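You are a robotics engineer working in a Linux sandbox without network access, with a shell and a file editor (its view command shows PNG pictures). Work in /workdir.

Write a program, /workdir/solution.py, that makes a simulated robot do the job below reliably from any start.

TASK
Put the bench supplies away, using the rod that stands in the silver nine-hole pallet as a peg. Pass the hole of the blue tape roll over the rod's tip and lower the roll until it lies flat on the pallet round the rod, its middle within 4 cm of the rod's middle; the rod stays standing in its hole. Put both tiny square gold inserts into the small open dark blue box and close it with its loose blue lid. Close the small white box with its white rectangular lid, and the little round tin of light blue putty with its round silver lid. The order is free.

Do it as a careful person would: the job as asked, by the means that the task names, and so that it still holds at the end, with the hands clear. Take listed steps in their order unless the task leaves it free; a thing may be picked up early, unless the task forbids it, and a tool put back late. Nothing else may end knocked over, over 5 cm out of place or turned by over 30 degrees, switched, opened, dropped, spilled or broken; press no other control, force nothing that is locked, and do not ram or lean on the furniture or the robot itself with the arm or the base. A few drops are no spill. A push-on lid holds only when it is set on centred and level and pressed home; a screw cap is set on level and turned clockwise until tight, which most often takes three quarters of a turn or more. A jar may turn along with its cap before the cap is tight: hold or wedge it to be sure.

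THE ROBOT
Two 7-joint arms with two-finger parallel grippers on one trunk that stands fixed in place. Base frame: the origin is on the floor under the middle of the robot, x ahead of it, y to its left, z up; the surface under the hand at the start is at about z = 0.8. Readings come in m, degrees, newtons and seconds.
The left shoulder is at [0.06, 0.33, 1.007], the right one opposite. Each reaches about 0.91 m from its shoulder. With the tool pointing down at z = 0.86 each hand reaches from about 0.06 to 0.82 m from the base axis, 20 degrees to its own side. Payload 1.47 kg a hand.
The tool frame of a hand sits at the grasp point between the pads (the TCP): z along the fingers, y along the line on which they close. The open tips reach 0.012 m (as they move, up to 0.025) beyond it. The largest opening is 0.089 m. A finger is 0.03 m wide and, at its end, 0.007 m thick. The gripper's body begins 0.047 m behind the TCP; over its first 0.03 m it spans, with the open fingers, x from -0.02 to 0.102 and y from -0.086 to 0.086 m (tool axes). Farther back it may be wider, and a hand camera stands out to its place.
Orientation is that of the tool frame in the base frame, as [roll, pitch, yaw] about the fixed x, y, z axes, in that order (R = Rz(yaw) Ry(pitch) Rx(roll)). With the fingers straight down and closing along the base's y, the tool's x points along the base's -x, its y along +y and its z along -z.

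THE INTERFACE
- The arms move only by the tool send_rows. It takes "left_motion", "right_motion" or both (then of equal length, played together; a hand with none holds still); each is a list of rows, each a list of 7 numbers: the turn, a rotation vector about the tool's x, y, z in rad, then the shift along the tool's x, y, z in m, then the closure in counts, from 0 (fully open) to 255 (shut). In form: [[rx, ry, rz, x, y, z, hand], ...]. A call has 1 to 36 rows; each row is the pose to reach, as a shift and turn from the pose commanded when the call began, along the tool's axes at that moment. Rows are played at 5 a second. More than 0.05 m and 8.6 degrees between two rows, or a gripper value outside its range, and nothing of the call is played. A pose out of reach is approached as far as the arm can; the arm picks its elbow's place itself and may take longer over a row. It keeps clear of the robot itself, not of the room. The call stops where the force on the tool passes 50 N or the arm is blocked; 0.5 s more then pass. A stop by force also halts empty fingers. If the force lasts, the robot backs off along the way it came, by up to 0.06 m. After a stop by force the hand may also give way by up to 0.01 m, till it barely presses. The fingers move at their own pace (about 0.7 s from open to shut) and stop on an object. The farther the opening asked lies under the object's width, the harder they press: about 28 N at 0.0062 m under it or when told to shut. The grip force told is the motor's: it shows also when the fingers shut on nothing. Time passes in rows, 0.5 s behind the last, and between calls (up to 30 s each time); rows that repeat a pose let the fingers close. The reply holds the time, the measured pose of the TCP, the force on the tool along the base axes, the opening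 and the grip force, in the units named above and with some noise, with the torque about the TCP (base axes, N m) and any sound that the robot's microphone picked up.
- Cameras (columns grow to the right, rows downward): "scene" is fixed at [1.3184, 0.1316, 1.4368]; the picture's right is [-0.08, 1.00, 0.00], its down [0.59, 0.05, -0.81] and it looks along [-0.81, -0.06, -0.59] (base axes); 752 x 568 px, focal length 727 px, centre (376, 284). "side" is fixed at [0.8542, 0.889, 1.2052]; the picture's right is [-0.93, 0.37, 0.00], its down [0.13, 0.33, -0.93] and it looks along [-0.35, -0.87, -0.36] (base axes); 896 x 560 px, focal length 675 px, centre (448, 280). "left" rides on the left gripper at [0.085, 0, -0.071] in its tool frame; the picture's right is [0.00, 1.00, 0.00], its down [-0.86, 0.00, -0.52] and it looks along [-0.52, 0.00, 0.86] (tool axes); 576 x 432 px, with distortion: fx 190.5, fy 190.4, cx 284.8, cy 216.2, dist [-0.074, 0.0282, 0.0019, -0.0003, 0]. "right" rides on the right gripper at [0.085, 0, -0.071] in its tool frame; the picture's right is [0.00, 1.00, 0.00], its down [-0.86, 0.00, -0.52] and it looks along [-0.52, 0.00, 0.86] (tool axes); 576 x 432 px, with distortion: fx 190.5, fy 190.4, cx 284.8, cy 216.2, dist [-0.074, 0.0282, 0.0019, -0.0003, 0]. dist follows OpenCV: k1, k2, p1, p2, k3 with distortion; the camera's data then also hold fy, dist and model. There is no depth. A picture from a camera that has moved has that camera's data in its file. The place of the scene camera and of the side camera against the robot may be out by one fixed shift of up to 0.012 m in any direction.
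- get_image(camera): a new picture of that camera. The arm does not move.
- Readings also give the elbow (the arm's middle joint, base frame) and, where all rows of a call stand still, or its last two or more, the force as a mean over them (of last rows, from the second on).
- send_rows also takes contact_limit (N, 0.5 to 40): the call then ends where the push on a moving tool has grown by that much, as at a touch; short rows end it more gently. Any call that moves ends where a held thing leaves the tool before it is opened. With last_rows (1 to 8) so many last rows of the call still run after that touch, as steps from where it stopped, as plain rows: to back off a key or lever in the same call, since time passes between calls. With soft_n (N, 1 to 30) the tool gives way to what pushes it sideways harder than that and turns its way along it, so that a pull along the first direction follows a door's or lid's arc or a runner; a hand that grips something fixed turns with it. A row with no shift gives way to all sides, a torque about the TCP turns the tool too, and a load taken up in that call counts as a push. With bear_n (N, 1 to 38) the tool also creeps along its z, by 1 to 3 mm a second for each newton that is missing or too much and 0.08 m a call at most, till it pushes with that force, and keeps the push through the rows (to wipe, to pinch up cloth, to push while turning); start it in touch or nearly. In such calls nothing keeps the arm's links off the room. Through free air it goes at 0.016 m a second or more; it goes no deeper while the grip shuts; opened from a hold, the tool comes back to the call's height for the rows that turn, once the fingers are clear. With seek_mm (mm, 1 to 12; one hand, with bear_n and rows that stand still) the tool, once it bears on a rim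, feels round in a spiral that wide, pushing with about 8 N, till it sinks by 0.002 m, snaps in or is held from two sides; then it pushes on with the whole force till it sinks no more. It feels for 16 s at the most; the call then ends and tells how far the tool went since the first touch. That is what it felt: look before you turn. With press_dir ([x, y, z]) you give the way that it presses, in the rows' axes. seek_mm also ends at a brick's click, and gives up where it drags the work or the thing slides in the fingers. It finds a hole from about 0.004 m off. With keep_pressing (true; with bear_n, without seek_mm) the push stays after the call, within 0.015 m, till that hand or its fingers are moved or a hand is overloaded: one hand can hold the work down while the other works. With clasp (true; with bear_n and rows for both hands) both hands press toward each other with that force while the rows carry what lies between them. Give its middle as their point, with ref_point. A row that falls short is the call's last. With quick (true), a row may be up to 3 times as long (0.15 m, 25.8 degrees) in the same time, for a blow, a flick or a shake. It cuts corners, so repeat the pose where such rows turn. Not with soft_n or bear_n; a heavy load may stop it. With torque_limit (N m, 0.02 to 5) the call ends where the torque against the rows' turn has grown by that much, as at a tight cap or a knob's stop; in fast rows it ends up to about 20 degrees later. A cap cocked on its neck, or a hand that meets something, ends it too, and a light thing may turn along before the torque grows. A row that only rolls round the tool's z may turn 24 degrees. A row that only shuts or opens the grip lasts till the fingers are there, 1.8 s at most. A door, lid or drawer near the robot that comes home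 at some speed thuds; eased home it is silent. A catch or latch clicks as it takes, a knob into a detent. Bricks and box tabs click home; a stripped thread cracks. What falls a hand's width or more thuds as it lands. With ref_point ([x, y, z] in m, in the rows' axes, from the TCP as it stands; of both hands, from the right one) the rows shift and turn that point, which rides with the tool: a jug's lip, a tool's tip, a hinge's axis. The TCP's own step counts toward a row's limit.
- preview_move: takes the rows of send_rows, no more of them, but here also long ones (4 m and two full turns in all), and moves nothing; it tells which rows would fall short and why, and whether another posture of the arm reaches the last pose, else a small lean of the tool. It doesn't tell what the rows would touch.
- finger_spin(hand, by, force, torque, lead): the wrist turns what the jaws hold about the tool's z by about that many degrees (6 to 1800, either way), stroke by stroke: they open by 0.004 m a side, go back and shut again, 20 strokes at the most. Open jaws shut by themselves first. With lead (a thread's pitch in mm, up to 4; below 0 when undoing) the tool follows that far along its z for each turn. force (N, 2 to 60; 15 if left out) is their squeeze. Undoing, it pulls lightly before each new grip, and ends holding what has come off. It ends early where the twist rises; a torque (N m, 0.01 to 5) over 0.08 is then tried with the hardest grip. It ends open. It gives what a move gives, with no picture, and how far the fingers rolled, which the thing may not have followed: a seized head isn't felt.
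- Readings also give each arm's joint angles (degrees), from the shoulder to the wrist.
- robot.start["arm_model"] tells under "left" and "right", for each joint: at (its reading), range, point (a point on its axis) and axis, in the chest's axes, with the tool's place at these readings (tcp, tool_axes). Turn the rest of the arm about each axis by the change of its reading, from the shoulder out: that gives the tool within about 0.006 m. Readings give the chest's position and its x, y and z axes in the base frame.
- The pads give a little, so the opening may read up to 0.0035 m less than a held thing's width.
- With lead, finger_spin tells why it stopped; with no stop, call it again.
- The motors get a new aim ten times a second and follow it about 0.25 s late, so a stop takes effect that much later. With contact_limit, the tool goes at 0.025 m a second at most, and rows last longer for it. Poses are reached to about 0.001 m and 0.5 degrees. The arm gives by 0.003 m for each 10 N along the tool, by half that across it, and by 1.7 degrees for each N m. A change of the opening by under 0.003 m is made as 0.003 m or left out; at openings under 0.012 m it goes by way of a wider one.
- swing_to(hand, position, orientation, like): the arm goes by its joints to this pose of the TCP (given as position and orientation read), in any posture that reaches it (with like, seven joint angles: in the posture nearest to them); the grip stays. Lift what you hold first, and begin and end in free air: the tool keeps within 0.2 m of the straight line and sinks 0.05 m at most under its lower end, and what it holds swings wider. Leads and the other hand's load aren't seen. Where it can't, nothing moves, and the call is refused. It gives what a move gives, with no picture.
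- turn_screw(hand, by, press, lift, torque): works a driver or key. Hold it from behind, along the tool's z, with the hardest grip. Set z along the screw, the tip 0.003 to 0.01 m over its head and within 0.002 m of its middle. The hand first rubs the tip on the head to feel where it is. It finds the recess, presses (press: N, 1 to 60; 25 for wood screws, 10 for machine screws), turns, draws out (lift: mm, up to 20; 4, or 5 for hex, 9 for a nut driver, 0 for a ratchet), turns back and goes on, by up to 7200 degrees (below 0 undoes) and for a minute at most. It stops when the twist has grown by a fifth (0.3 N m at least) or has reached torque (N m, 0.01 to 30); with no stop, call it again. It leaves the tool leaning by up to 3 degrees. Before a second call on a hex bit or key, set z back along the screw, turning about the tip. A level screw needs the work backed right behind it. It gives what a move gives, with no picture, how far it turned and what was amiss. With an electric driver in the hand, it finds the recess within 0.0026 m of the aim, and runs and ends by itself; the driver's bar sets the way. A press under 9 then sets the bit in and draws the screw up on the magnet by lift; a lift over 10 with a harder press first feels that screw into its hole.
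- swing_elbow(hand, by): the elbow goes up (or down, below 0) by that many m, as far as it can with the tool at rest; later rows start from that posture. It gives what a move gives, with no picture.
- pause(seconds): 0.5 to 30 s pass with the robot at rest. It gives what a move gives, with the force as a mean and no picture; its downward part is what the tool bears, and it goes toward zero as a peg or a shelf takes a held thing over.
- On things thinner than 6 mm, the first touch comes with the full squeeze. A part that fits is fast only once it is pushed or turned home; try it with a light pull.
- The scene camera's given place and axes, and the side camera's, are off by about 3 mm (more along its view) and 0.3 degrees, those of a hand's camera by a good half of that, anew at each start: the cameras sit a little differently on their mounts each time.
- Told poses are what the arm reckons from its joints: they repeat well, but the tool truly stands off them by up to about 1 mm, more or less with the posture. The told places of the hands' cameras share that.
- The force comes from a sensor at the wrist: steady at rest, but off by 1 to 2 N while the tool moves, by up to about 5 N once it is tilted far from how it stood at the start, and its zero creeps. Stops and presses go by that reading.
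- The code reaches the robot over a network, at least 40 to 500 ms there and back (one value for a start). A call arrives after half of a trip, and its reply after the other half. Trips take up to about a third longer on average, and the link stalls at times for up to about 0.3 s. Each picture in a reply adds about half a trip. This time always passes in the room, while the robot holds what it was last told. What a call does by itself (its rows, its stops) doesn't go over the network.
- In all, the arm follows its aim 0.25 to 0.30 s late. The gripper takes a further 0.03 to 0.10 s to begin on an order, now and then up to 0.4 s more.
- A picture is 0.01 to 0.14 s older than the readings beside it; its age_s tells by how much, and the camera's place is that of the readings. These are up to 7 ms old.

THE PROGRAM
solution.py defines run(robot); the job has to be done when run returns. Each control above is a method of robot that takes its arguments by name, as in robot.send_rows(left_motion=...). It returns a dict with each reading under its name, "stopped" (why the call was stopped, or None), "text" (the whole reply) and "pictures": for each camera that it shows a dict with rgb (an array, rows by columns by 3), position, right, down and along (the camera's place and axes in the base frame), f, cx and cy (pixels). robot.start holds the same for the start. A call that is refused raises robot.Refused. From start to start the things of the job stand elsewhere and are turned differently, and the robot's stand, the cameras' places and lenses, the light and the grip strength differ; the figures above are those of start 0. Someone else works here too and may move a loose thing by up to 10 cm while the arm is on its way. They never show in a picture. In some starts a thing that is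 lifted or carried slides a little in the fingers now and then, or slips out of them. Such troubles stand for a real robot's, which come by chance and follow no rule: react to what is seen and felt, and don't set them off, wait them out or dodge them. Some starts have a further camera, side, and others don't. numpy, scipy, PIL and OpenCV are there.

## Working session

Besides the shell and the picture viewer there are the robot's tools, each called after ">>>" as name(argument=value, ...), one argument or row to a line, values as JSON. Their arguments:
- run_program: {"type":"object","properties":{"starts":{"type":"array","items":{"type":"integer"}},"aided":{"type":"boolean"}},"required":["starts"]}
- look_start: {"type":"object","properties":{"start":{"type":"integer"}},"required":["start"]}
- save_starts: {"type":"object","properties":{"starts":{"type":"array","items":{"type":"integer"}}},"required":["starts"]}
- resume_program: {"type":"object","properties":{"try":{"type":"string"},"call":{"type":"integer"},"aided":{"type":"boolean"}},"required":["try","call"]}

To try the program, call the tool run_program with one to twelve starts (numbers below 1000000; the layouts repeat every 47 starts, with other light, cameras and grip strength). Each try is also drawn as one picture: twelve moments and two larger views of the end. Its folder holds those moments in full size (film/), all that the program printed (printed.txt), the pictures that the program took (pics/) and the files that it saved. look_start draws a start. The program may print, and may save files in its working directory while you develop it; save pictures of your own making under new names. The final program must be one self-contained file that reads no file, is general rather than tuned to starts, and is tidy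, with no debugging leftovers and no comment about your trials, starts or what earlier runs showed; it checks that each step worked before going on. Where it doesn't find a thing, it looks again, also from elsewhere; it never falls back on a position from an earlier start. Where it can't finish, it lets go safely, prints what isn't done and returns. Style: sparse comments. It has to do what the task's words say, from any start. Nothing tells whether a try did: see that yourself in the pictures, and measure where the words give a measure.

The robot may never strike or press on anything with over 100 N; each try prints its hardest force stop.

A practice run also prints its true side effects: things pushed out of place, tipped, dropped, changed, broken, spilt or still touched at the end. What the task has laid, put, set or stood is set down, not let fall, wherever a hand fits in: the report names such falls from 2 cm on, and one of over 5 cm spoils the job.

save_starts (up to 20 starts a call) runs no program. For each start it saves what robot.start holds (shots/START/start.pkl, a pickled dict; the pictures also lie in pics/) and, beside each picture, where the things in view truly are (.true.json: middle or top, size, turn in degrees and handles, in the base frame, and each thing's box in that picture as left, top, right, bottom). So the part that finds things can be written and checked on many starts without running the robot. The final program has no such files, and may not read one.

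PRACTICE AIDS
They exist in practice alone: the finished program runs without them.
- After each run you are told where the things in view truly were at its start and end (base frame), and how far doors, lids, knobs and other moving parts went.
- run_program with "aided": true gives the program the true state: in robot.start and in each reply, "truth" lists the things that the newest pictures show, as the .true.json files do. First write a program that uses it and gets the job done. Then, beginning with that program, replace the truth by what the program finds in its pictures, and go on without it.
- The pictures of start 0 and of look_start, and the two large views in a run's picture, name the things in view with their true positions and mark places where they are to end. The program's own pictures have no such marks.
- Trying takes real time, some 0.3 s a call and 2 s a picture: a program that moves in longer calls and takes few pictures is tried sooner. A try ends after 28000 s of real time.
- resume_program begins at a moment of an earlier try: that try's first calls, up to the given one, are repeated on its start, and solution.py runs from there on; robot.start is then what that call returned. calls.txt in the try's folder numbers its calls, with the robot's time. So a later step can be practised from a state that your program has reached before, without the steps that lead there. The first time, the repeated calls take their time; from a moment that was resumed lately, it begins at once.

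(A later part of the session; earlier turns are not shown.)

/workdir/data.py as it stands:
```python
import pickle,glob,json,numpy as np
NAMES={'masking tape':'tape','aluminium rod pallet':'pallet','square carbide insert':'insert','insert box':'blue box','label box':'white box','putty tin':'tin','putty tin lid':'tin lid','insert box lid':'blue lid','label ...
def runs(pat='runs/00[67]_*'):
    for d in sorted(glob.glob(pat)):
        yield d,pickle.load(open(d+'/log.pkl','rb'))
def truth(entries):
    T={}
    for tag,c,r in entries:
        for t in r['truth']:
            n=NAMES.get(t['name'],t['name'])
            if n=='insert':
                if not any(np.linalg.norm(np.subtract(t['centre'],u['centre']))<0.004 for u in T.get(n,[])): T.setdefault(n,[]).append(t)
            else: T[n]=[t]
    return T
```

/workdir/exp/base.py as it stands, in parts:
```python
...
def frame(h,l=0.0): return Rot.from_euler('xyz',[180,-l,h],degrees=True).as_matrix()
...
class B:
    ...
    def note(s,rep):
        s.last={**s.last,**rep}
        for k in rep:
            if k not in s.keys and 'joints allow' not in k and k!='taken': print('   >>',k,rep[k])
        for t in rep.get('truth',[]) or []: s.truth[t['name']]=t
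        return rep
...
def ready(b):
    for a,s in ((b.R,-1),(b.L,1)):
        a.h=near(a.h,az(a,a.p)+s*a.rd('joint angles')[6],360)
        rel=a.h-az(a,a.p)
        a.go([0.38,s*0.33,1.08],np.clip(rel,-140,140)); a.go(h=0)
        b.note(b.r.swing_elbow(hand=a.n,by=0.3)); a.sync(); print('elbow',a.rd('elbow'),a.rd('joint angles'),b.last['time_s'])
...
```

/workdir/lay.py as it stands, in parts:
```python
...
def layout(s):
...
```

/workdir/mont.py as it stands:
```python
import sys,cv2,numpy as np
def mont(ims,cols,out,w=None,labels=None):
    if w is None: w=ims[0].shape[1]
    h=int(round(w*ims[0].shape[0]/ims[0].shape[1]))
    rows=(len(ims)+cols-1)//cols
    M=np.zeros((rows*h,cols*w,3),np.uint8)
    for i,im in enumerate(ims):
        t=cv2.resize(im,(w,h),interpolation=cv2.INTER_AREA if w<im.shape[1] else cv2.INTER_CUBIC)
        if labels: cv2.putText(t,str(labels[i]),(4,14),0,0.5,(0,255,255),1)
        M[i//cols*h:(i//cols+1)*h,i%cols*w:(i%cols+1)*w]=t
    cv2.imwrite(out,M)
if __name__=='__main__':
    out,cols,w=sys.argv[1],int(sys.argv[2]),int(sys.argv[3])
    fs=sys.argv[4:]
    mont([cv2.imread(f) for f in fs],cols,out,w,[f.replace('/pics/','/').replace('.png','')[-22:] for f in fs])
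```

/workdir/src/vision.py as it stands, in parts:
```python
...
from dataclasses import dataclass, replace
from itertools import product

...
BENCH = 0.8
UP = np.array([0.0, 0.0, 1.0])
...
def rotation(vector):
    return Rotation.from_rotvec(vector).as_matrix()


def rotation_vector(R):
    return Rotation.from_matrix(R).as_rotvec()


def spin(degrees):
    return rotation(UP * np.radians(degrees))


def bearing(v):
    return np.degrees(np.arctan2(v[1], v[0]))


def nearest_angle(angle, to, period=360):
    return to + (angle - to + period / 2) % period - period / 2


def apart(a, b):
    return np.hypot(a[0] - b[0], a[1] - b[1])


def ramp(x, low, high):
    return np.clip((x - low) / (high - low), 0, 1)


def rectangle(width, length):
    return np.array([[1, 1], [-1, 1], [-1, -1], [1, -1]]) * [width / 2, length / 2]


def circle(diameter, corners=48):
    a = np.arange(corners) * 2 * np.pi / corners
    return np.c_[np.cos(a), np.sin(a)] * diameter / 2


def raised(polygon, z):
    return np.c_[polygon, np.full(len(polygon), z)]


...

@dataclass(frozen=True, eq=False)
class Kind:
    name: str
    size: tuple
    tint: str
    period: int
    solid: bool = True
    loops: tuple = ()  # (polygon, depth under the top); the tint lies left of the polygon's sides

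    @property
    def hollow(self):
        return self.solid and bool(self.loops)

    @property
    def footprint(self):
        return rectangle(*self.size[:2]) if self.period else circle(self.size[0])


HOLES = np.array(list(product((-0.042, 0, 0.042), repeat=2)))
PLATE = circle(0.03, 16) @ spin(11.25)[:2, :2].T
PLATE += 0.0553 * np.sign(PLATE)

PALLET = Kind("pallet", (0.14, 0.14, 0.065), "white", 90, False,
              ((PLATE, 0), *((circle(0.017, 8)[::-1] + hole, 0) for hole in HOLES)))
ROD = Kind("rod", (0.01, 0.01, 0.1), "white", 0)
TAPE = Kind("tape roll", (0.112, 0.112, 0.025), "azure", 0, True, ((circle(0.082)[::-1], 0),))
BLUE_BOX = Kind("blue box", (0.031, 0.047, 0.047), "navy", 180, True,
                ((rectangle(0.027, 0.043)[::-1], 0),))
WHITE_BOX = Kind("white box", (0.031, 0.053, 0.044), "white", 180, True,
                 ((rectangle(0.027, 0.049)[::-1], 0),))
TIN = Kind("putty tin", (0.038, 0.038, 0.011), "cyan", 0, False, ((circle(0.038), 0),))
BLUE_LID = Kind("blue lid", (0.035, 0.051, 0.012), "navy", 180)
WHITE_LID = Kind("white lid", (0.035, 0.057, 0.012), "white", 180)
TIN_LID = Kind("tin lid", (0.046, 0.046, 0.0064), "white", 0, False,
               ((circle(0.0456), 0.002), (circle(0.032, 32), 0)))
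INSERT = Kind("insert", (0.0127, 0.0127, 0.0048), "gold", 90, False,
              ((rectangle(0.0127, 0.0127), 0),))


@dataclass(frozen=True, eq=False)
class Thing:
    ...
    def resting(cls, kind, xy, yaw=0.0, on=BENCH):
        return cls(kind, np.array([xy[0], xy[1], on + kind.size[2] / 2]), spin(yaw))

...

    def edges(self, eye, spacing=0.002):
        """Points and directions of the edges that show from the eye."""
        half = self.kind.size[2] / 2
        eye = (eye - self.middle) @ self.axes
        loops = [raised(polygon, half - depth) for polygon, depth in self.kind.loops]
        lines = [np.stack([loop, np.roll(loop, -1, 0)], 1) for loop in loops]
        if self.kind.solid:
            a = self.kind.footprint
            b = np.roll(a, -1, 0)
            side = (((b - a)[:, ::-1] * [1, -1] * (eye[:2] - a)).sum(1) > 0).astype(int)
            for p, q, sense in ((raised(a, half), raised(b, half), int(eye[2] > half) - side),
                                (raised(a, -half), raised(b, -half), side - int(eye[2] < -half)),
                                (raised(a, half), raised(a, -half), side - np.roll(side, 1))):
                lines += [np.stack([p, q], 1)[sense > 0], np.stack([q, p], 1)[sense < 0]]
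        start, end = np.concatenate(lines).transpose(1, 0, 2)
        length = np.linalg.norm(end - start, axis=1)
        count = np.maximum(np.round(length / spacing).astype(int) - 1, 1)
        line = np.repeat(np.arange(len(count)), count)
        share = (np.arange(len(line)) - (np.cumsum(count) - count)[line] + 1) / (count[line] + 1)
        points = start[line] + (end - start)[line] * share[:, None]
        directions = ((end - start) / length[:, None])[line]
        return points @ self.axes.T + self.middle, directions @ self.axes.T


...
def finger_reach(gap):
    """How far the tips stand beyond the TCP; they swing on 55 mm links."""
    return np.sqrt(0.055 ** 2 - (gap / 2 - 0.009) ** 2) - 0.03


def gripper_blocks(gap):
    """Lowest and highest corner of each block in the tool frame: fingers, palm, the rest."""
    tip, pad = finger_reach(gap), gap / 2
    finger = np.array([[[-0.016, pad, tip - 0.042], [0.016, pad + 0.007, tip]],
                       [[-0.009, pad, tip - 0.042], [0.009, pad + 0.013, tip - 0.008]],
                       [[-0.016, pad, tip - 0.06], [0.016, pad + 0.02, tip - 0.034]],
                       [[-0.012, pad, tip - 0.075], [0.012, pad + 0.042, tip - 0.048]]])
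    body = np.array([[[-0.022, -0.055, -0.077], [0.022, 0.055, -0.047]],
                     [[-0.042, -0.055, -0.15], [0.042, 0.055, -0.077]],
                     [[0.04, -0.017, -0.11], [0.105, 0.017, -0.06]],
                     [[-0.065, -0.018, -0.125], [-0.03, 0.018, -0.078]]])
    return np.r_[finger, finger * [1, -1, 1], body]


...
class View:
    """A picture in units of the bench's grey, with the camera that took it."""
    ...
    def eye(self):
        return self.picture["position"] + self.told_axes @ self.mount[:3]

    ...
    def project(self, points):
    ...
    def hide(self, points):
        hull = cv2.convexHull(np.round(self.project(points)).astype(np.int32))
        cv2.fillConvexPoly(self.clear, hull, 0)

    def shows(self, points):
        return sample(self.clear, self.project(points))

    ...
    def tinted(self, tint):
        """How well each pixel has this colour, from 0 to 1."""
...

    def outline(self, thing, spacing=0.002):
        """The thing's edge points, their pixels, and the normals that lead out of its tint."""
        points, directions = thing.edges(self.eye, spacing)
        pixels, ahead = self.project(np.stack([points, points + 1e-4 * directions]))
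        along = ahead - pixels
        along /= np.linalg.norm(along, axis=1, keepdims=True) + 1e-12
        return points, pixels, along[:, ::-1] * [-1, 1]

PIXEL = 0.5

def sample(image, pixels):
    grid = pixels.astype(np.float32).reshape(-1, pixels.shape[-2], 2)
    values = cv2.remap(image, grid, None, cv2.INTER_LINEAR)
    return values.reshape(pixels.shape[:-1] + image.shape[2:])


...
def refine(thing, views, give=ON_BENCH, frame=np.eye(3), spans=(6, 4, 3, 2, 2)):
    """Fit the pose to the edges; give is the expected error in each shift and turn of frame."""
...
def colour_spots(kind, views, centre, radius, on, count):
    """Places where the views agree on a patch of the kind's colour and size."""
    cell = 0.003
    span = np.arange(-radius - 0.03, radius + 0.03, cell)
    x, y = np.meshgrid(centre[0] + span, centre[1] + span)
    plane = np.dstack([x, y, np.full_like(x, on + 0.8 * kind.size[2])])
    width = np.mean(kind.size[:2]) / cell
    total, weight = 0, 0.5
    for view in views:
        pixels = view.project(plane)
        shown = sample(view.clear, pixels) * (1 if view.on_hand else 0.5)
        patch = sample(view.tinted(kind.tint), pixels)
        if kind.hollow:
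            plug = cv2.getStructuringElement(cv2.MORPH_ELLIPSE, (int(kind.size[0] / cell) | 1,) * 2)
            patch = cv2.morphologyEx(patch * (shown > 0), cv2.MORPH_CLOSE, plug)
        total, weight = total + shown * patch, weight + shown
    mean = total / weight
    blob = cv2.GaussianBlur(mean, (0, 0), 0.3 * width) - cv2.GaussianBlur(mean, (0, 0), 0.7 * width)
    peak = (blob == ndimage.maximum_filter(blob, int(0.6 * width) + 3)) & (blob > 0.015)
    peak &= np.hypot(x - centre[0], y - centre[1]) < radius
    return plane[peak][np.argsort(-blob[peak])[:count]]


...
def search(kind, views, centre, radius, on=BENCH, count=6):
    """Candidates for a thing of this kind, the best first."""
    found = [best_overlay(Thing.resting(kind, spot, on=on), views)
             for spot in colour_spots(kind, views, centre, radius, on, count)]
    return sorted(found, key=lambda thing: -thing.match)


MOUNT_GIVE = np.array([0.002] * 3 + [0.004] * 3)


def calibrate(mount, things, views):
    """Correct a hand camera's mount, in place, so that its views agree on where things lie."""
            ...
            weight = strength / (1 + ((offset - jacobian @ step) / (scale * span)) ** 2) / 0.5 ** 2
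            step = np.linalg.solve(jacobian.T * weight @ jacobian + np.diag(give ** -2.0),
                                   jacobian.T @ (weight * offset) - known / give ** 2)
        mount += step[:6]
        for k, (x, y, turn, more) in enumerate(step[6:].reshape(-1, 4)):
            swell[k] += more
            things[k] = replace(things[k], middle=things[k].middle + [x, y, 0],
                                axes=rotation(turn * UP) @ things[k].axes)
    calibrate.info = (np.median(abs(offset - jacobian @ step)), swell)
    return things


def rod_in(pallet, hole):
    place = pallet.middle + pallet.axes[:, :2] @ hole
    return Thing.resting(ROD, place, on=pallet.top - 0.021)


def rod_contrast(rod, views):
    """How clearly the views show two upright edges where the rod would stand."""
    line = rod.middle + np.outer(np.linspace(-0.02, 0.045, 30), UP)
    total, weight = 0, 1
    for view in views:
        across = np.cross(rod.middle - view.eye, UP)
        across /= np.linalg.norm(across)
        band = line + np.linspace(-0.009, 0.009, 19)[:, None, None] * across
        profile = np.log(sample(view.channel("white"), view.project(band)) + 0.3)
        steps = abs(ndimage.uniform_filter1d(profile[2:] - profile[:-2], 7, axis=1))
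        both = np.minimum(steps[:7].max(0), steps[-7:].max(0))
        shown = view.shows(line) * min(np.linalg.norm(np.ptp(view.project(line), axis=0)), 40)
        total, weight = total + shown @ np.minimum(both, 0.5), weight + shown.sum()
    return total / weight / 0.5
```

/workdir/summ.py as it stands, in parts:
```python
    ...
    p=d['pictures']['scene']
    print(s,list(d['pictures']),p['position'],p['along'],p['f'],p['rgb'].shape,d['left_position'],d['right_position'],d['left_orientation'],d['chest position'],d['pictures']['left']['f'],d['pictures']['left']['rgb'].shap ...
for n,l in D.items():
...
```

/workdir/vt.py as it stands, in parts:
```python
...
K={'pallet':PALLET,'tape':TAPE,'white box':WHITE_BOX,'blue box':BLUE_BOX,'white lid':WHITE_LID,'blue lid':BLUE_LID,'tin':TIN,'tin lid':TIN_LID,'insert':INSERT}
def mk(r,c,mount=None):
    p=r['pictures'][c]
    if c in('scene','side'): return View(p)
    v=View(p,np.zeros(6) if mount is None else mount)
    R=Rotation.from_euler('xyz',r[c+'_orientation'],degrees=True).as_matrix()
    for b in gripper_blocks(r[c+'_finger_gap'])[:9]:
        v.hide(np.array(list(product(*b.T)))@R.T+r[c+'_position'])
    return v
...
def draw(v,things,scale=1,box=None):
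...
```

```bash
cd /workdir && cp src/vision.py exp/vision_v1.py && python3 - <<'E'
s=open('src/vision.py').read()
a=s.index('@dataclass(frozen=True, eq=False)\nclass Kind'); b=s.index('@dataclass(frozen=True, eq=False)\nclass Thing')
s=s[:a]+'''@dataclass(frozen=True, eq=False)
class Kind:
    size: tuple
    tint: str
    period: int = 0     # the turn after which it looks the same; 0 if round
    wall: float = 0     # of a thing that is open at the top
    solid: bool = True  # whether its whole silhouette shows in its tint
    loops: tuple = ()   # further edges as (polygon, depth under the top), the tint to their left
    sure: tuple = (0.6, 0.5)  # the least share of edges and of tint that a sighting needs

    @property
    def footprint(self):
        return rectangle(*self.size[:2]) if self.period else circle(self.size[0])


HOLES = np.array(list(product((-0.042, 0, 0.042), repeat=2)))
CORNERS = circle(0.03, 16) @ spin(11.25)[:2, :2]
PLATE = [CORNERS + 0.0553 * np.sign(CORNERS), *(circle(0.017, 8)[::-1] + hole for hole in HOLES)]

PALLET = Kind((0.14, 0.14, 0.065), "white", 90, solid=False, sure=(0.48, 0),
              loops=tuple((polygon, 0) for polygon in PLATE))
ROD = Kind((0.01, 0.01, 0.08), "white")
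TAPE = Kind((0.112, 0.112, 0.025), "azure", wall=0.019, loops=((circle(0.082)[::-1], 0),))
BLUE_BOX = Kind((0.031, 0.047, 0.047), "navy", 180, 0.002,
                loops=((rectangle(0.027, 0.043)[::-1], 0),))
WHITE_BOX = Kind((0.031, 0.053, 0.044), "white", 180, 0.002,
                 loops=((rectangle(0.027, 0.049)[::-1], 0),))
TIN = Kind((0.038, 0.038, 0.011), "cyan", solid=False, loops=((circle(0.0385), 0),))
BLUE_LID = Kind((0.035, 0.051, 0.012), "navy", 180)
WHITE_LID = Kind((0.035, 0.057, 0.012), "white", 180)
TIN_LID = Kind((0.046, 0.046, 0.0064), "white", solid=False,
               loops=((circle(0.0456), 0.002), (circle(0.032, 32), 0)))
INSERT = Kind((0.0127, 0.0127, 0.0048), "gold", 90, solid=False, sure=(0.82, 0),
              loops=((rectangle(0.0127, 0.0127), 0),))

KINDS = {"pallet": PALLET, "tape roll": TAPE, "white box": WHITE_BOX, "blue box": BLUE_BOX,
         "putty tin": TIN, "white lid": WHITE_LID, "blue lid": BLUE_LID, "tin lid": TIN_LID,
         "first insert": INSERT, "second insert": INSERT}


'''+s[b:]
s=s.replace('''    @property
    def corners(self):''','''    @cached_property
    def corners(self):''').replace('''    def edges(self, eye''','''    @property
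    def bottom(self):
        return self.corners[:, 2].min()

    def aside(self, points):
        """Level distance of points from the thing, below zero over or under it."""
        size = self.kind.size
        offset = abs((points - self.middle) @ spin(self.yaw)[:, :2])
        if self.kind.period:
            x, y = offset[..., 0] - size[0] / 2, offset[..., 1] - size[1] / 2
            distance = np.where((x > 0) & (y > 0), np.hypot(x, y), np.maximum(x, y))
        else:
            distance = np.hypot(offset[..., 0], offset[..., 1]) - size[0] / 2
        return np.maximum(distance, -distance - self.kind.wall) if self.kind.wall else distance

    def edges(self, eye''')
s=s.replace('''    return rotation(UP * np.radians(degrees))
''','''    c, s = np.cos(np.radians(degrees)), np.sin(np.radians(degrees))
    return np.array([[c, -s, 0], [s, c, 0], [0, 0, 1]])
''')
s=s.replace("from itertools import product","from functools import cached_property, lru_cache, partial\nfrom itertools import product")
s=s.replace("kind.hollow","kind.wall").replace(" - PIXEL"," - 0.5").replace("\nPIXEL = 0.5\n","\n")
s=s.replace("""    place = pallet.middle + pallet.axes[:, :2] @ hole
    return Thing.resting(ROD, place, on=pallet.top - 0.021)
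""","""    return Thing.resting(ROD, pallet.middle + pallet.axes[:, :2] @ hole, on=pallet.top)
""").replace("np.linspace(-0.02, 0.045, 30)","np.linspace(-0.03, 0.035, 30)")
s=s.replace("""    calibrate.info = (np.median(abs(offset - jacobian @ step)), swell)
    return things
""","")
s=s.replace('''                     [[-0.065, -0.018, -0.125], [-0.03, 0.018, -0.078]]])
    return np.r_[finger, finger * [1, -1, 1], body]
''','''                     [[-0.065, -0.018, -0.125], [-0.03, 0.018, -0.078]],
                     [[-0.125, -0.055, -0.3], [0.05, 0.055, -0.195]]])
    return np.r_[finger, finger * [1, -1, 1], body]


@lru_cache(maxsize=None)
def gripper_points(gap, spacing=0.011):
    """Points on the faces of the gripper that can come lowest."""
    points = []
    for low, high in gripper_blocks(gap):
        step = spacing / 5 if high[2] == finger_reach(gap) else spacing
        counts = np.ceil(abs(high - low) / step).astype(int) + 1
        grid = np.array(list(product(*map(np.linspace, low, high, counts))))
        points.append(grid[(grid[:, 0] == low[0]) | (grid[:, 2] == high[2])])
    return np.concatenate(points)


def clearance(points, things):
    return min((np.maximum(thing.aside(points), points[:, 2] - thing.top).min()
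                for thing in things), default=1.0)


def lift_needed(points, things, margin, floor=BENCH, over=None):
    """How far the points must rise to stay over the floor and a margin away from the things."""
    level = np.full(points.shape[:-1], floor)
    for thing in things:
        near = thing.aside(points) < margin
        level[near] = np.maximum(level[near], thing.top + (over or margin))
    return (level - points[..., 2]).max(-1)
''')
s=s.replace('''    def outline(self, thing''','''    def tint_share(self, thing):
        kind = thing.kind
        ring = kind.footprint * (1 - kind.wall / kind.size[0] * 0.8 if kind.wall else 0.7)
        ring = raised(np.r_[ring, (ring + np.roll(ring, 1, 0)) / 2], kind.size[2] / 2)
        points = ring @ thing.axes.T + thing.middle
        return np.average(sample(self.tinted(kind.tint), self.project(points)),
                          weights=self.shows(points) + 1e-6)

    def outline(self, thing''')
s=s.replace('''

MOUNT_GIVE''','''

def confirm(guess, views):
    """The guess fitted to those views that plainly show such a thing there, or None."""
    witnesses = []
    for view in views:
        if view.shows(guess.corners).mean() > 0.35:
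            fitted = refine(guess, [view])
            if np.all(np.array([fitted.match, view.tint_share(fitted)]) >= guess.kind.sure):
                witnesses.append((np.linalg.norm(view.eye - fitted.middle), fitted))
    return min(witnesses, key=lambda pair: pair[0])[1] if witnesses else None


MOUNT_GIVE''').replace("The guess fitted to those views that plainly show","The guess fitted in the nearest view that plainly shows")
open('src/vision.py','w').write(s)
E
cat > src/arms.py <<'E'


# ---------------------------------------------------------------- the arms

CAMERA = np.array([0.085, 0.0, -0.071])
GAPS = (0, 0.008, 0.0141, 0.0189, 0.0368, 0.0541, 0.072, 0.0888)
CLOSURES = (255, 230, 215, 200, 150, 100, 50, 0)


class Trouble(Exception):
    """A step went wrong and has to be begun again."""


def tool_axes(heading, lean, roll=180.0):
    return Rotation.from_euler("xyz", [roll, -lean, heading], degrees=True).as_matrix()


@dataclass(frozen=True, eq=False)
class Pose:
    """The camera's side of the hand points along heading, and the fingers lean that way."""
    position: np.ndarray
    heading: float
    lean: float
    roll: float = 180.0

    @classmethod
    def bringing(cls, offset, point, heading, lean):
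        """The pose that brings a point of the tool frame to a point of the room."""
        return cls(point - tool_axes(heading, lean) @ offset, heading, lean)

    @cached_property
    def axes(self):
        return tool_axes(self.heading, self.lean, self.roll)

    @property
    def numbers(self):
        return np.r_[self.position, self.heading, self.lean]

    def shifted(self, by):
        return Pose(self.position + by, self.heading, self.lean)

    def lifted(self, by):
        return self.shifted(by * UP)

    def to_room(self, points):
        return points @ self.axes.T + self.position

    def carry(self, held):
        return replace(held, middle=self.to_room(held.middle), axes=self.axes @ held.axes)

    def take(self, thing):
        return replace(thing, middle=(thing.middle - self.position) @ self.axes,
                       axes=self.axes.T @ thing.axes)

    def steps_to(self, other, step):
        change = other.numbers - self.numbers
        count = int(max(np.linalg.norm(change[:3]) / step, np.linalg.norm(change[3:]) / 7.8)) + 1
        rows = np.linspace(self.numbers, other.numbers, count + 1)[1:]
        return [Pose(row[:3], *row[3:]) for row in rows]

    def near(self, other, distance, angle):
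        change = other.numbers - self.numbers
        return np.linalg.norm(change[:3]) < distance and np.linalg.norm(change[3:]) < angle


class Arm:
    def __init__(self, robot, readings, name):
        self.robot, self.readings, self.name = robot, readings, name
        self.side = 1 if name == "left" else -1
        self.shoulder = readings["chest position"] + np.array([0.06, 0.33 * self.side, 0])
        self.rest = Pose(np.array([0.28, 0.35 * self.side, 1.14]), 0, 0)
        self.mount = np.zeros(6)
        self.calibrated = False
        self.opening = GAPS[-1]
        self.held = None
        self.held_gap = 0.0

    def read(self, key):
        return self.readings[f"{self.name}_{key}"]

    @property
    def pose(self):
        position = np.array(self.read("position"))
        roll, pitch, yaw = self.read("orientation")
        forearm = bearing(position - self.read("elbow"))
        unwound = forearm + self.side * self.read("joint angles")[6]
        return Pose(position, nearest_angle(yaw, unwound), -pitch, roll)

    def azimuth(self, point):
        return bearing(point - self.shoulder)

    def stretch(self, pose):
        """Distance from the shoulder to the wrist."""
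        along = pose.axes[:, 2]
        span = pose.position - 0.247 * along - self.shoulder
        return np.hypot(span @ along, np.linalg.norm(np.cross(span, along)) - 0.076)

    def strain(self, pose):
        """A cost that grows toward the limits of the arm."""
        stretch, twist = self.stretch(pose), pose.heading - self.azimuth(pose.position)
        sway = np.sin(np.radians(pose.lean)) * np.sin(np.radians(twist))
        if not 0.21 < stretch < 0.638 or abs(twist) > 125 or abs(sway) > 0.45:
            return np.inf
        return (3 * ramp(stretch, 0.59, 0.64) ** 2 + ramp(stretch, 0.27, 0.21)
                + (twist / 110) ** 2 + (sway / 0.4) ** 2)

    def reaches(self, poses):
        reply = self.robot.preview_move(**{f"{self.name}_motion": self.rows(poses)})
        note("preview", reply["text"][:200]) if "short" in reply["text"] else 0  # DEV
        return "fall short" not in reply["text"]

    def rows(self, poses):
        here, closure = self.pose, np.interp(self.opening, GAPS, CLOSURES)
        return [np.r_[rotation_vector(here.axes.T @ pose.axes),
                      (pose.position - here.position) @ here.axes, closure].tolist()
                for pose in poses]

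    def call(self, control, **arguments):
        reply = control(**arguments)
        self.readings.update(reply)
        if self.held and abs(self.read("finger_gap") - self.held_gap) > 0.004:
            raise Trouble("it slipped from the fingers")
        return reply

    def send(self, poses, **guard):
        return self.call(self.robot.send_rows, **{f"{self.name}_motion": self.rows(poses)}, **guard)

    def follow(self, poses, step=0.04):
        """Go through free air."""
        way = [pose for a, b in zip([self.pose, *poses], poses) for pose in a.steps_to(b, step)]
        while way:
            part, way = way[:20], way[20:]
            reply = self.send(self.pose.steps_to(part[0], 0.048) + part[1:])
            if reply["stopped"] or not self.pose.near(part[-1], 0.03 if way else 0.008, 6):
                raise Trouble(f"the {self.name} arm did not get there")

    def move(self, pose, step=0.04):
        self.follow([pose], step)

    def feel(self, pose, step=0.005, force=3.0):
        """Go toward the pose until something is touched; tells whether it was."""
        way = self.pose.steps_to(pose, step)
        return any(self.send(way[k:k + 36], contact_limit=force)["stopped"]
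                   for k in range(0, len(way), 36))

    def press(self, force, **more):
        """Bear straight down; tells whether something snapped home."""
        here = self.pose
        reply = self.send([here] * 6, bear_n=force, press_dir=(-UP @ here.axes).tolist(), **more)
        return "snap" in str(reply.get("heard"))

    def grip(self, opening):
        self.opening, self.held = opening, None
        self.send([self.pose] * 2)

    def raise_elbow(self):
        try:
            self.call(self.robot.swing_elbow, hand=self.name, by=0.3)
        except self.robot.Refused:
            pass

    def picture(self):
        self.call(self.robot.pause, seconds=0.5)
        return View(self.robot.get_image(camera=self.name)["pictures"][self.name], self.mount)

    def look(self):
        """A view without the hand and its load; the load's seat in the hand is measured anew."""
        view, pose = self.picture(), self.pose
        if self.held:
            self.held = pose.take(refit_held(pose.carry(self.held), view, pose.axes))
            load = pose.carry(self.held)
            view.hide(load.middle + 1.08 * (load.corners - load.middle))
        for block in gripper_blocks(self.read("finger_gap"))[:9]:
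            view.hide(pose.to_room(np.array(list(product(*block.T)))))
        return view

    def body(self, spacing=0.011):
        """Points of the hand and its load in the tool frame."""
        points = gripper_points(round(max(self.read("finger_gap"), self.opening), 3), spacing)
        return np.r_[points, self.held.corners] if self.held else points


def refit_held(load, view, axes):
    """A gripped thing can slide along the pads and turn between them."""
    firm = refine(load, [view], (0.002, 0.002, 0.0003, 1e-5, 0.003, 1e-5), axes)
    return firm
E
```

```text
(no output)
```

```bash
cd /workdir && cat > t8.py <<'E'
from vt import *
from mont import mont
np.set_printoptions(precision=1,suppress=True,linewidth=200)
ims=[]
for d,L in list(runs('runs/00[45]_start0')):
    for tag,c,r in L:
        if c not in('left','right'): continue
        g=r[c+'_finger_gap']
        if r[c+'_finger_force']<10: continue
        R=Rotation.from_euler('xyz',r[c+'_orientation'],degrees=True).as_matrix()
        cand=[t for t in r['truth'] if NAMES.get(t['name']) in('tape','insert','white lid','blue lid','tin lid')]
        t=min(cand,key=lambda t:np.linalg.norm(np.subtract(t['centre'],r[c+'_position'])))
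        n=NAMES[t['name']]; th=Thing(K[n],np.array(t['centre']),spin(t['yaw'])); v=View(r['pictures'][c],np.zeros(6))
        if np.linalg.norm(th.middle-r[c+'_position'])>0.07: continue
        a=refine(th,[v],(0.002,0.002,0.0003,1e-5,0.003,1e-5),R); b=refine(th,[v],(0.005,0.002,0.005,1e-5,0.2,1e-5),R)
        print(tag,n,g,*[f"{f.match:.2f} {(f.middle-r[c+'_position'])@R*1000} {np.degrees(rotation_vector(f.axes@th.axes.T)@R)[1]:.1f}" for f in (th,a,b)],sep=' | ')
        bx=int(np.ptp(v.project(b.corners),axis=0).max()*1.2+40)
        ims.append(cv2.resize(draw(v,[b],4,bx),(330,330),interpolation=cv2.INTER_AREA))
mont(ims[:15],5,'v/a.png',330)
E
python3 t8.py
```

```text
ins held | insert | 0.0128 | 0.00 [ 0.1  0.2 23.8] 0.0 | 1.00 [ 0.3  0.1 23.8] -0.0 | 1.00 [-2.2  0.1 26.4] -4.0
ins held | insert | 0.0128 | 0.00 [ 0.3  0.1 24.3] 0.0 | 1.00 [ 0.1 -0.2 24.3] -0.0 | 1.00 [-0.7 -0.2 25.1] -0.8
over box | insert | 0.0128 | 0.00 [ 0.5 -0.2 23. ] 0.0 | 1.00 [ 0.6 -0.8 23. ] -0.0 | 1.00 [-2.1 -0.8 26. ] -2.3
in box | insert | 0.0128 | 0.00 [ 0.6  1.  24. ] 0.0 | 1.00 [ 0.1  0.4 24. ] -0.0 | 1.00 [-2.2  0.4 26.5] -3.0
ins held | insert | 0.0128 | 0.00 [-11.8   0.8  24.6] 0.0 | 0.67 [-13.   -0.1  24.5] -0.0 | 0.69 [-13.6   0.1  24.8] -6.0
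ins held | insert | 0.0128 | 0.00 [-11.4   0.8  23.4] 0.0 | 0.53 [-12.   -0.5  23.4] -0.0 | 0.53 [-12.3  -0.4  23.6] -2.1
over box | insert | 0.0128 | 0.00 [-12.4  -0.9  24.7] 0.0 | 0.83 [-13.4  -0.3  24.7] -0.0 | 0.87 [-14.2  -0.2  24.9] -9.8
in box | insert | 0.0128 | 0.00 [-12.5  -0.5  24. ] 0.0 | 0.81 [-13.   -0.5  24. ] -0.0 | 0.85 [-13.7  -0.3  24.2] -9.0
held | blue lid | 0.0347 | 0.00 [ 1.3  0.8 19.7] 0.0 | 0.92 [-0.9 -0.3 19.8] -0.0 | 0.92 [-1.7 -0.3 20.7] -0.2
held | blue lid | 0.0347 | 0.00 [ 1.   0.2 19.7] 0.0 | 0.94 [-0.4 -0.4 19.9] -0.0 | 0.94 [-2.1 -0.4 21.8] -0.7
over | blue lid | 0.0347 | 0.00 [ 0.   0.8 19.6] 0.0 | 0.95 [-0.7 -0.  19.8] -0.0 | 0.94 [-2.2 -0.  21.6] -0.8
over | blue lid | 0.0347 | 0.00 [ 0.2  1.1 19.1] 0.0 | 0.96 [-1.   0.  19.3] -0.1 | 0.96 [-2.4  0.  20.9] -0.7
touch | blue lid | 0.0347 | 0.00 [ 0.1  1.2 19. ] 0.0 | 0.79 [-1.1  0.2 19.2] 0.0 | 0.79 [-2.3  0.1 20.6] -0.0
seek | blue lid | 0.0347 | 0.00 [-0.5  1.4 19.6] 0.0 | 0.81 [-1.1  0.3 19.7] -0.0 | 0.81 [-1.9  0.3 20.8] -0.5
held | white lid | 0.0568 | 0.00 [ 0.1  1.  17.1] 0.0 | 1.00 [-1.   0.2 17.4] -0.1 | 1.00 [-1.7  0.3 18.1] -0.1
held | white lid | 0.0568 | 0.00 [-0.1  0.8 17.6] 0.0 | 0.82 [-0.7  0.4 17.9] -0.0 | 0.79 [-1.4  0.5 17. ] -12.2
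over | white lid | 0.0563 | 0.00 [ 1.8  1.  17. ] 0.0 | 0.89 [-0.5 -0.3 17.4] -0.1 | 0.89 [-1.4 -0.2 18.3] -0.3
over | white lid | 0.0563 | 0.00 [ 1.8  0.5 16.4] 0.0 | 0.93 [-0.3 -0.1 17. ] -0.1 | 0.94 [-1.5 -0.  18.2] -0.6
touch | white lid | 0.0563 | 0.00 [ 2.6  0.4 17.1] 0.0 | 0.73 [-0.1 -0.1 17.5] -0.1 | 0.64 [ 5.4 -0.4 16.8] -21.5
seek | white lid | 0.0563 | 0.00 [ 2.5  0.3 17.2] 0.0 | 0.90 [-0.2 -0.3 17.8] -0.2 | 0.94 [-1.2 -0.1 19.1] -2.4
held | tin lid | 0.0456 | 0.00 [-0.5  1.1 21.2] 0.0 | 0.79 [-1.5 -0.  21.3] 0.1 | 0.82 [-3.2  0.1 23.2] 0.2
held | tin lid | 0.0456 | 0.00 [-0.1  1.1 20.7] 0.0 | 0.70 [-0.6  0.3 20.8] 0.1 | 0.71 [-1.5  0.4 21.8] 1.2
over | tin lid | 0.0456 | 0.00 [ 0.2 -0.4 21.9] 0.0 | 0.76 [-1.1 -0.8 22. ] 0.0 | 0.77 [-1.9 -0.8 22.9] 0.4
over | tin lid | 0.0456 | 0.00 [-0.3  1.  20.6] 0.0 | 0.78 [-0.8  0.2 20.8] 0.1 | 0.80 [-2.5  0.3 22.6] 0.4
touch | tin lid | 0.0456 | 0.00 [-0.8  0.8 20.7] 0.0 | 0.80 [-1.2  0.3 20.9] 0.1 | 0.81 [-2.9  0.4 22.7] 0.2
seek | tin lid | 0.0456 | 0.00 [-0.4  0.8 14.5] 0.0 | 0.79 [-1.   0.5 14.6] 0.0 | 0.81 [-2.9  0.5 16.6] -0.1
ins held | insert | 0.0128 | 0.00 [ 1.2  2.1 21.8] 0.0 | 0.98 [ 1.5  1.2 21.8] -0.0 | 1.00 [-0.9  1.2 24.3] -7.5
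over box | insert | 0.0128 | 0.00 [ 0.8  1.5 22.9] 0.0 | 1.00 [ 0.5  1.2 22.9] 0.0 | 1.00 [-2.4  1.2 26. ] 1.0
over box | insert | 0.0128 | 0.00 [ 0.2  0.4 23.6] 0.0 | 1.00 [ 0.1  0.1 23.6] 0.0 | 1.00 [-2.5  0.1 26.6] 1.2
in box | insert | 0.0128 | 0.00 [ 1.1  0.6 23.3] 0.0 | 1.00 [ 0.3  0.5 23.3] -0.0 | 1.00 [-2.3  0.5 26.1] -1.7
ins held | insert | 0.0128 | 0.00 [-11.3   1.3  24.2] 0.0 | 0.36 [-11.   -0.2  24.2] -0.0 | 0.40 [-12.1   0.   26.5] 9.1
over box | insert | 0.0128 | 0.00 [-12.8   0.1  24.6] 0.0 | 0.78 [-12.7   0.1  24.6] -0.0 | 0.83 [-14.7   0.1  26. ] -11.6
over box | insert | 0.0128 | 0.00 [-12.6  -0.2  24.7] 0.0 | 0.78 [-12.4  -0.2  24.7] -0.0 | 0.83 [-14.3  -0.1  26. ] -11.3
in box | insert | 0.0128 | 0.00 [-12.3  -0.3  24.8] 0.0 | 0.77 [-12.5  -0.6  24.7] -0.0 | 0.86 [-14.   -0.3  25.5] -13.1
held | tape | 0.0208 | 0.00 [-4.6 45.7 25.1] 0.0 | 0.83 [-5.4 42.6 28.2] 0.0 | 0.83 [-5.5 42.7 28.4] -0.2
held | tape | 0.0208 | 0.00 [-4.8 45.  25.1] 0.0 | 0.83 [-5.6 42.7 27.9] -0.1 | 0.83 [-5.7 42.8 28.2] -0.4
over | tape | 0.0208 | 0.00 [-5.5 45.2 25.9] 0.0 | 0.83 [-5.7 42.2 29.1] -0.0 | 0.83 [-5.7 42.3 29.3] -0.3
over | tape | 0.0208 | 0.00 [-5.1 44.9 25.3] 0.0 | 0.83 [-5.6 42.7 28.3] 0.0 | 0.83 [-5.6 42.8 28.6] -0.3
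down | tape | 0.0208 | 0.00 [-5.4 45.2 25.4] 0.0 | 0.81 [-5.5 43.  27.9] 0.3 | 0.81 [-5.5 43.  28.1] 0.4
```

View /workdir/v/a.png

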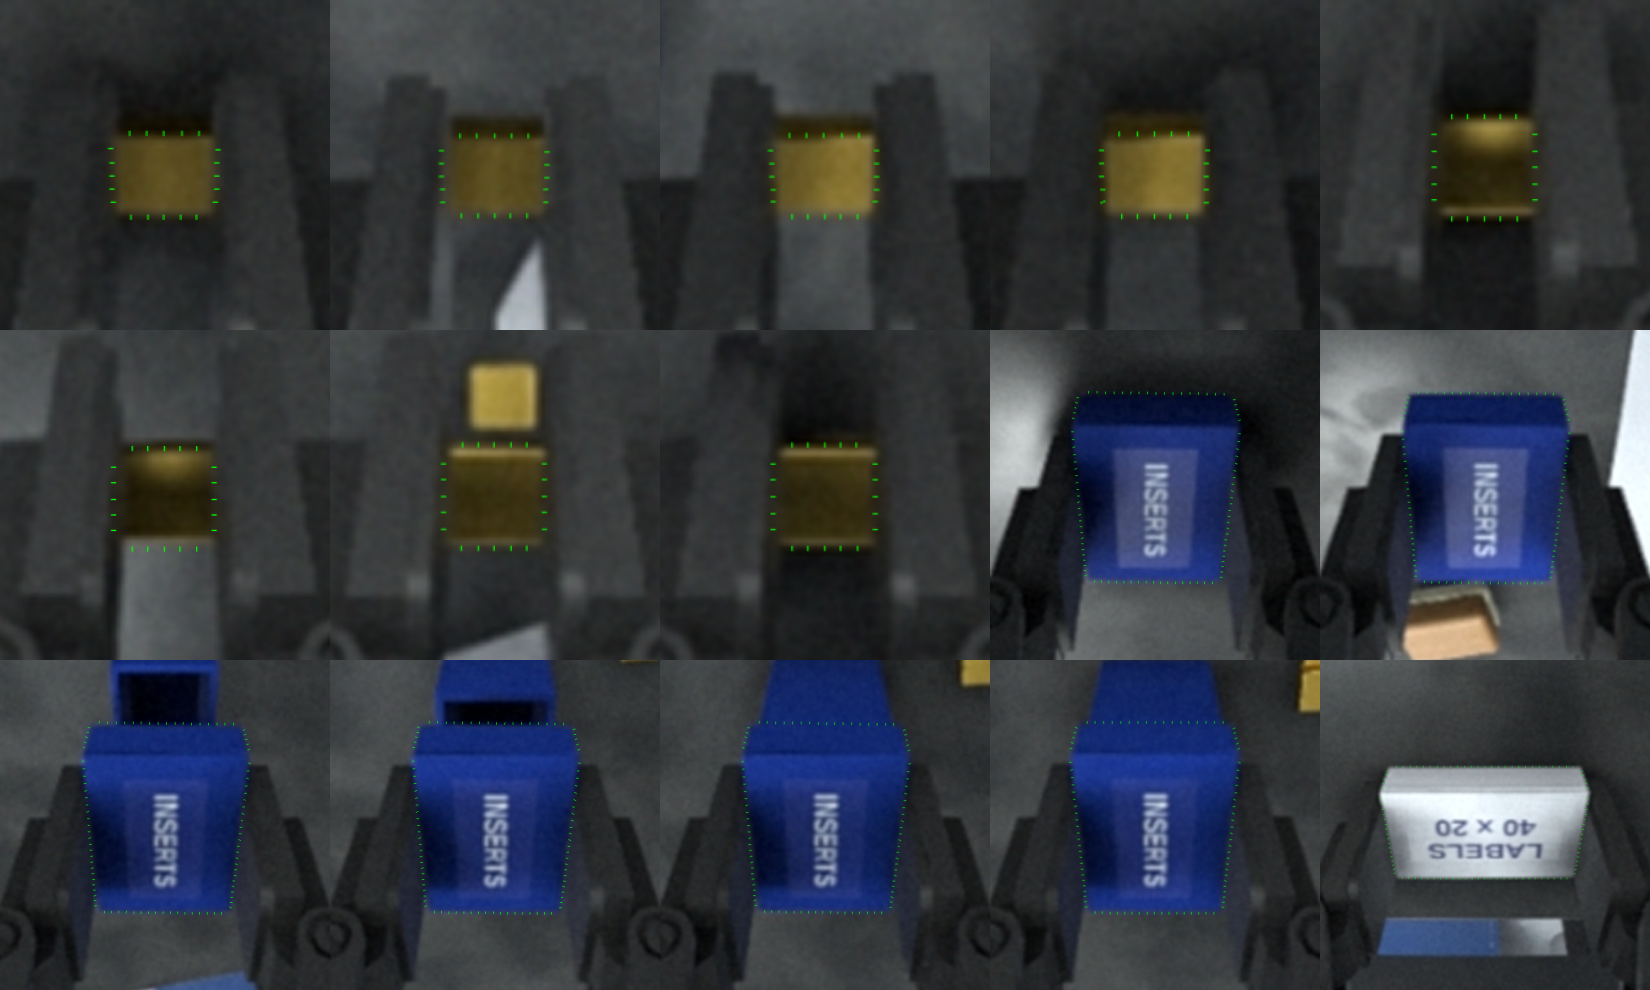

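```bash
cd /workdir && cat > t9.py <<'E'
from vt import *
from lay import layout
A=[]
for s in range(31):
    st=pickle.load(open(f'shots/{s}/start.pkl','rb')); T=layout(s); o=[]
    for cams in (('scene','side','left','right'),('scene','left','right')):
        V=[mk(st,c) for c in cams]
        G={n:(search(k,V,(0.45,0),0.75,count=3) or [None])[0] for n,k in K.items() if n!='insert'}
        ok=''.join('-' if g is None or n not in T else '+' if apart(g.middle,T[n][0]['centre'])<0.03 else 'x' for n,g in G.items())
        m=np.median([g.middle for g in G.values() if g],0); o.append('%s %3.0f'%(ok,bearing(m)))
    P=np.array([t['centre'] for n in K for t in T.get(n,[])])@spin(bearing(m))
    A.append([P[:,0].min(),P[:,0].max(),P[:,1].min(),P[:,1].max()])
    print(s,*o,np.round(A[-1],2))
E
time python3 t9.py
```

```text
0 ++++++++  16 ++x+++++  10 [ 0.48  0.88 -0.29  0.25]
1 ++++++++  13 ++++++++  13 [ 0.36  0.77 -0.37  0.2 ]
2 ++++++++   4 ++++++++   4 [ 0.47  0.79 -0.27  0.22]
3 +++++++-  27 +++++++-  27 [ 0.37  0.77 -0.34  0.21]
4 x+++++++  16 x+++++++  10 [ 0.41  0.78 -0.53  0.18]
5 +++++++-  14 +++++++-  14 [ 0.46  0.75 -0.31  0.22]
6 ++x+++++   4 ++x+++++   5 [ 0.46  0.8  -0.34  0.18]
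7 ++++++++  10 ++++++++  10 [ 0.36  0.8  -0.35  0.2 ]
8 ++++++++  14 ++++++++  14 [ 0.37  0.76 -0.38  0.2 ]
9 ++++++++  21 ++++++++  21 [ 0.33  0.83 -0.24  0.22]
10 ++++++++ -36 ++++++++ -36 [ 0.47  0.89 -0.38  0.2 ]
11 ++++++++  -2 ++++++++  -2 [ 0.42  0.79 -0.29  0.32]
12 ++++++++  10 ++x+++++  12 [ 0.41  0.74 -0.45  0.22]
13 x+++++++   7 x+++++++   7 [ 0.37  0.76 -0.47  0.13]
14 ++++++++  10 ++++++++  10 [ 0.46  0.88 -0.41  0.22]
15 x+++++++   2 x+x+++++   0 [ 0.42  0.8  -0.4   0.22]
16 ++x+++++  16 ++++++++  13 [ 0.42  0.85 -0.33  0.19]
17 ++++++++   5 ++x+++++   6 [ 0.47  0.85 -0.25  0.19]
18 ++++++++  -2 ++++++++  -2 [ 0.42  0.73 -0.28  0.25]
19 ++++++++   4 ++x+++++   6 [ 0.42  0.76 -0.3   0.24]
20 +++++++-  11 +++++++-  11 [ 0.44  0.78 -0.4   0.19]
21 ++++++++   5 ++++++++   5 [ 0.41  0.71 -0.29  0.21]
22 ++++++++  16 ++++++++  16 [ 0.42  0.77 -0.38  0.17]
23 ++++++++   8 ++++++++   8 [ 0.47  0.89 -0.33  0.2 ]
24 ++++++++  10 ++++++++  10 [ 0.39  0.78 -0.46  0.2 ]
25 ++++++++  18 ++++++++  17 [ 0.43  0.72 -0.23  0.2 ]
26 ++++++++  -6 ++x+++++   4 [ 0.35  0.67 -0.35  0.23]
27 ++++++++  17 ++++++++  17 [ 0.41  0.77 -0.28  0.22]
28 ++++++++  24 ++++++++  24 [ 0.38  0.83 -0.34  0.17]
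29 ++++++++   6 ++++++++   6 [ 0.41  0.71 -0.3   0.16]
30 ++++++++ -34 ++++++++ -34 [ 0.46  0.89 -0.4   0.19]
real	2m38.655s
user	2m40.631s
sys	0m2.653s
```

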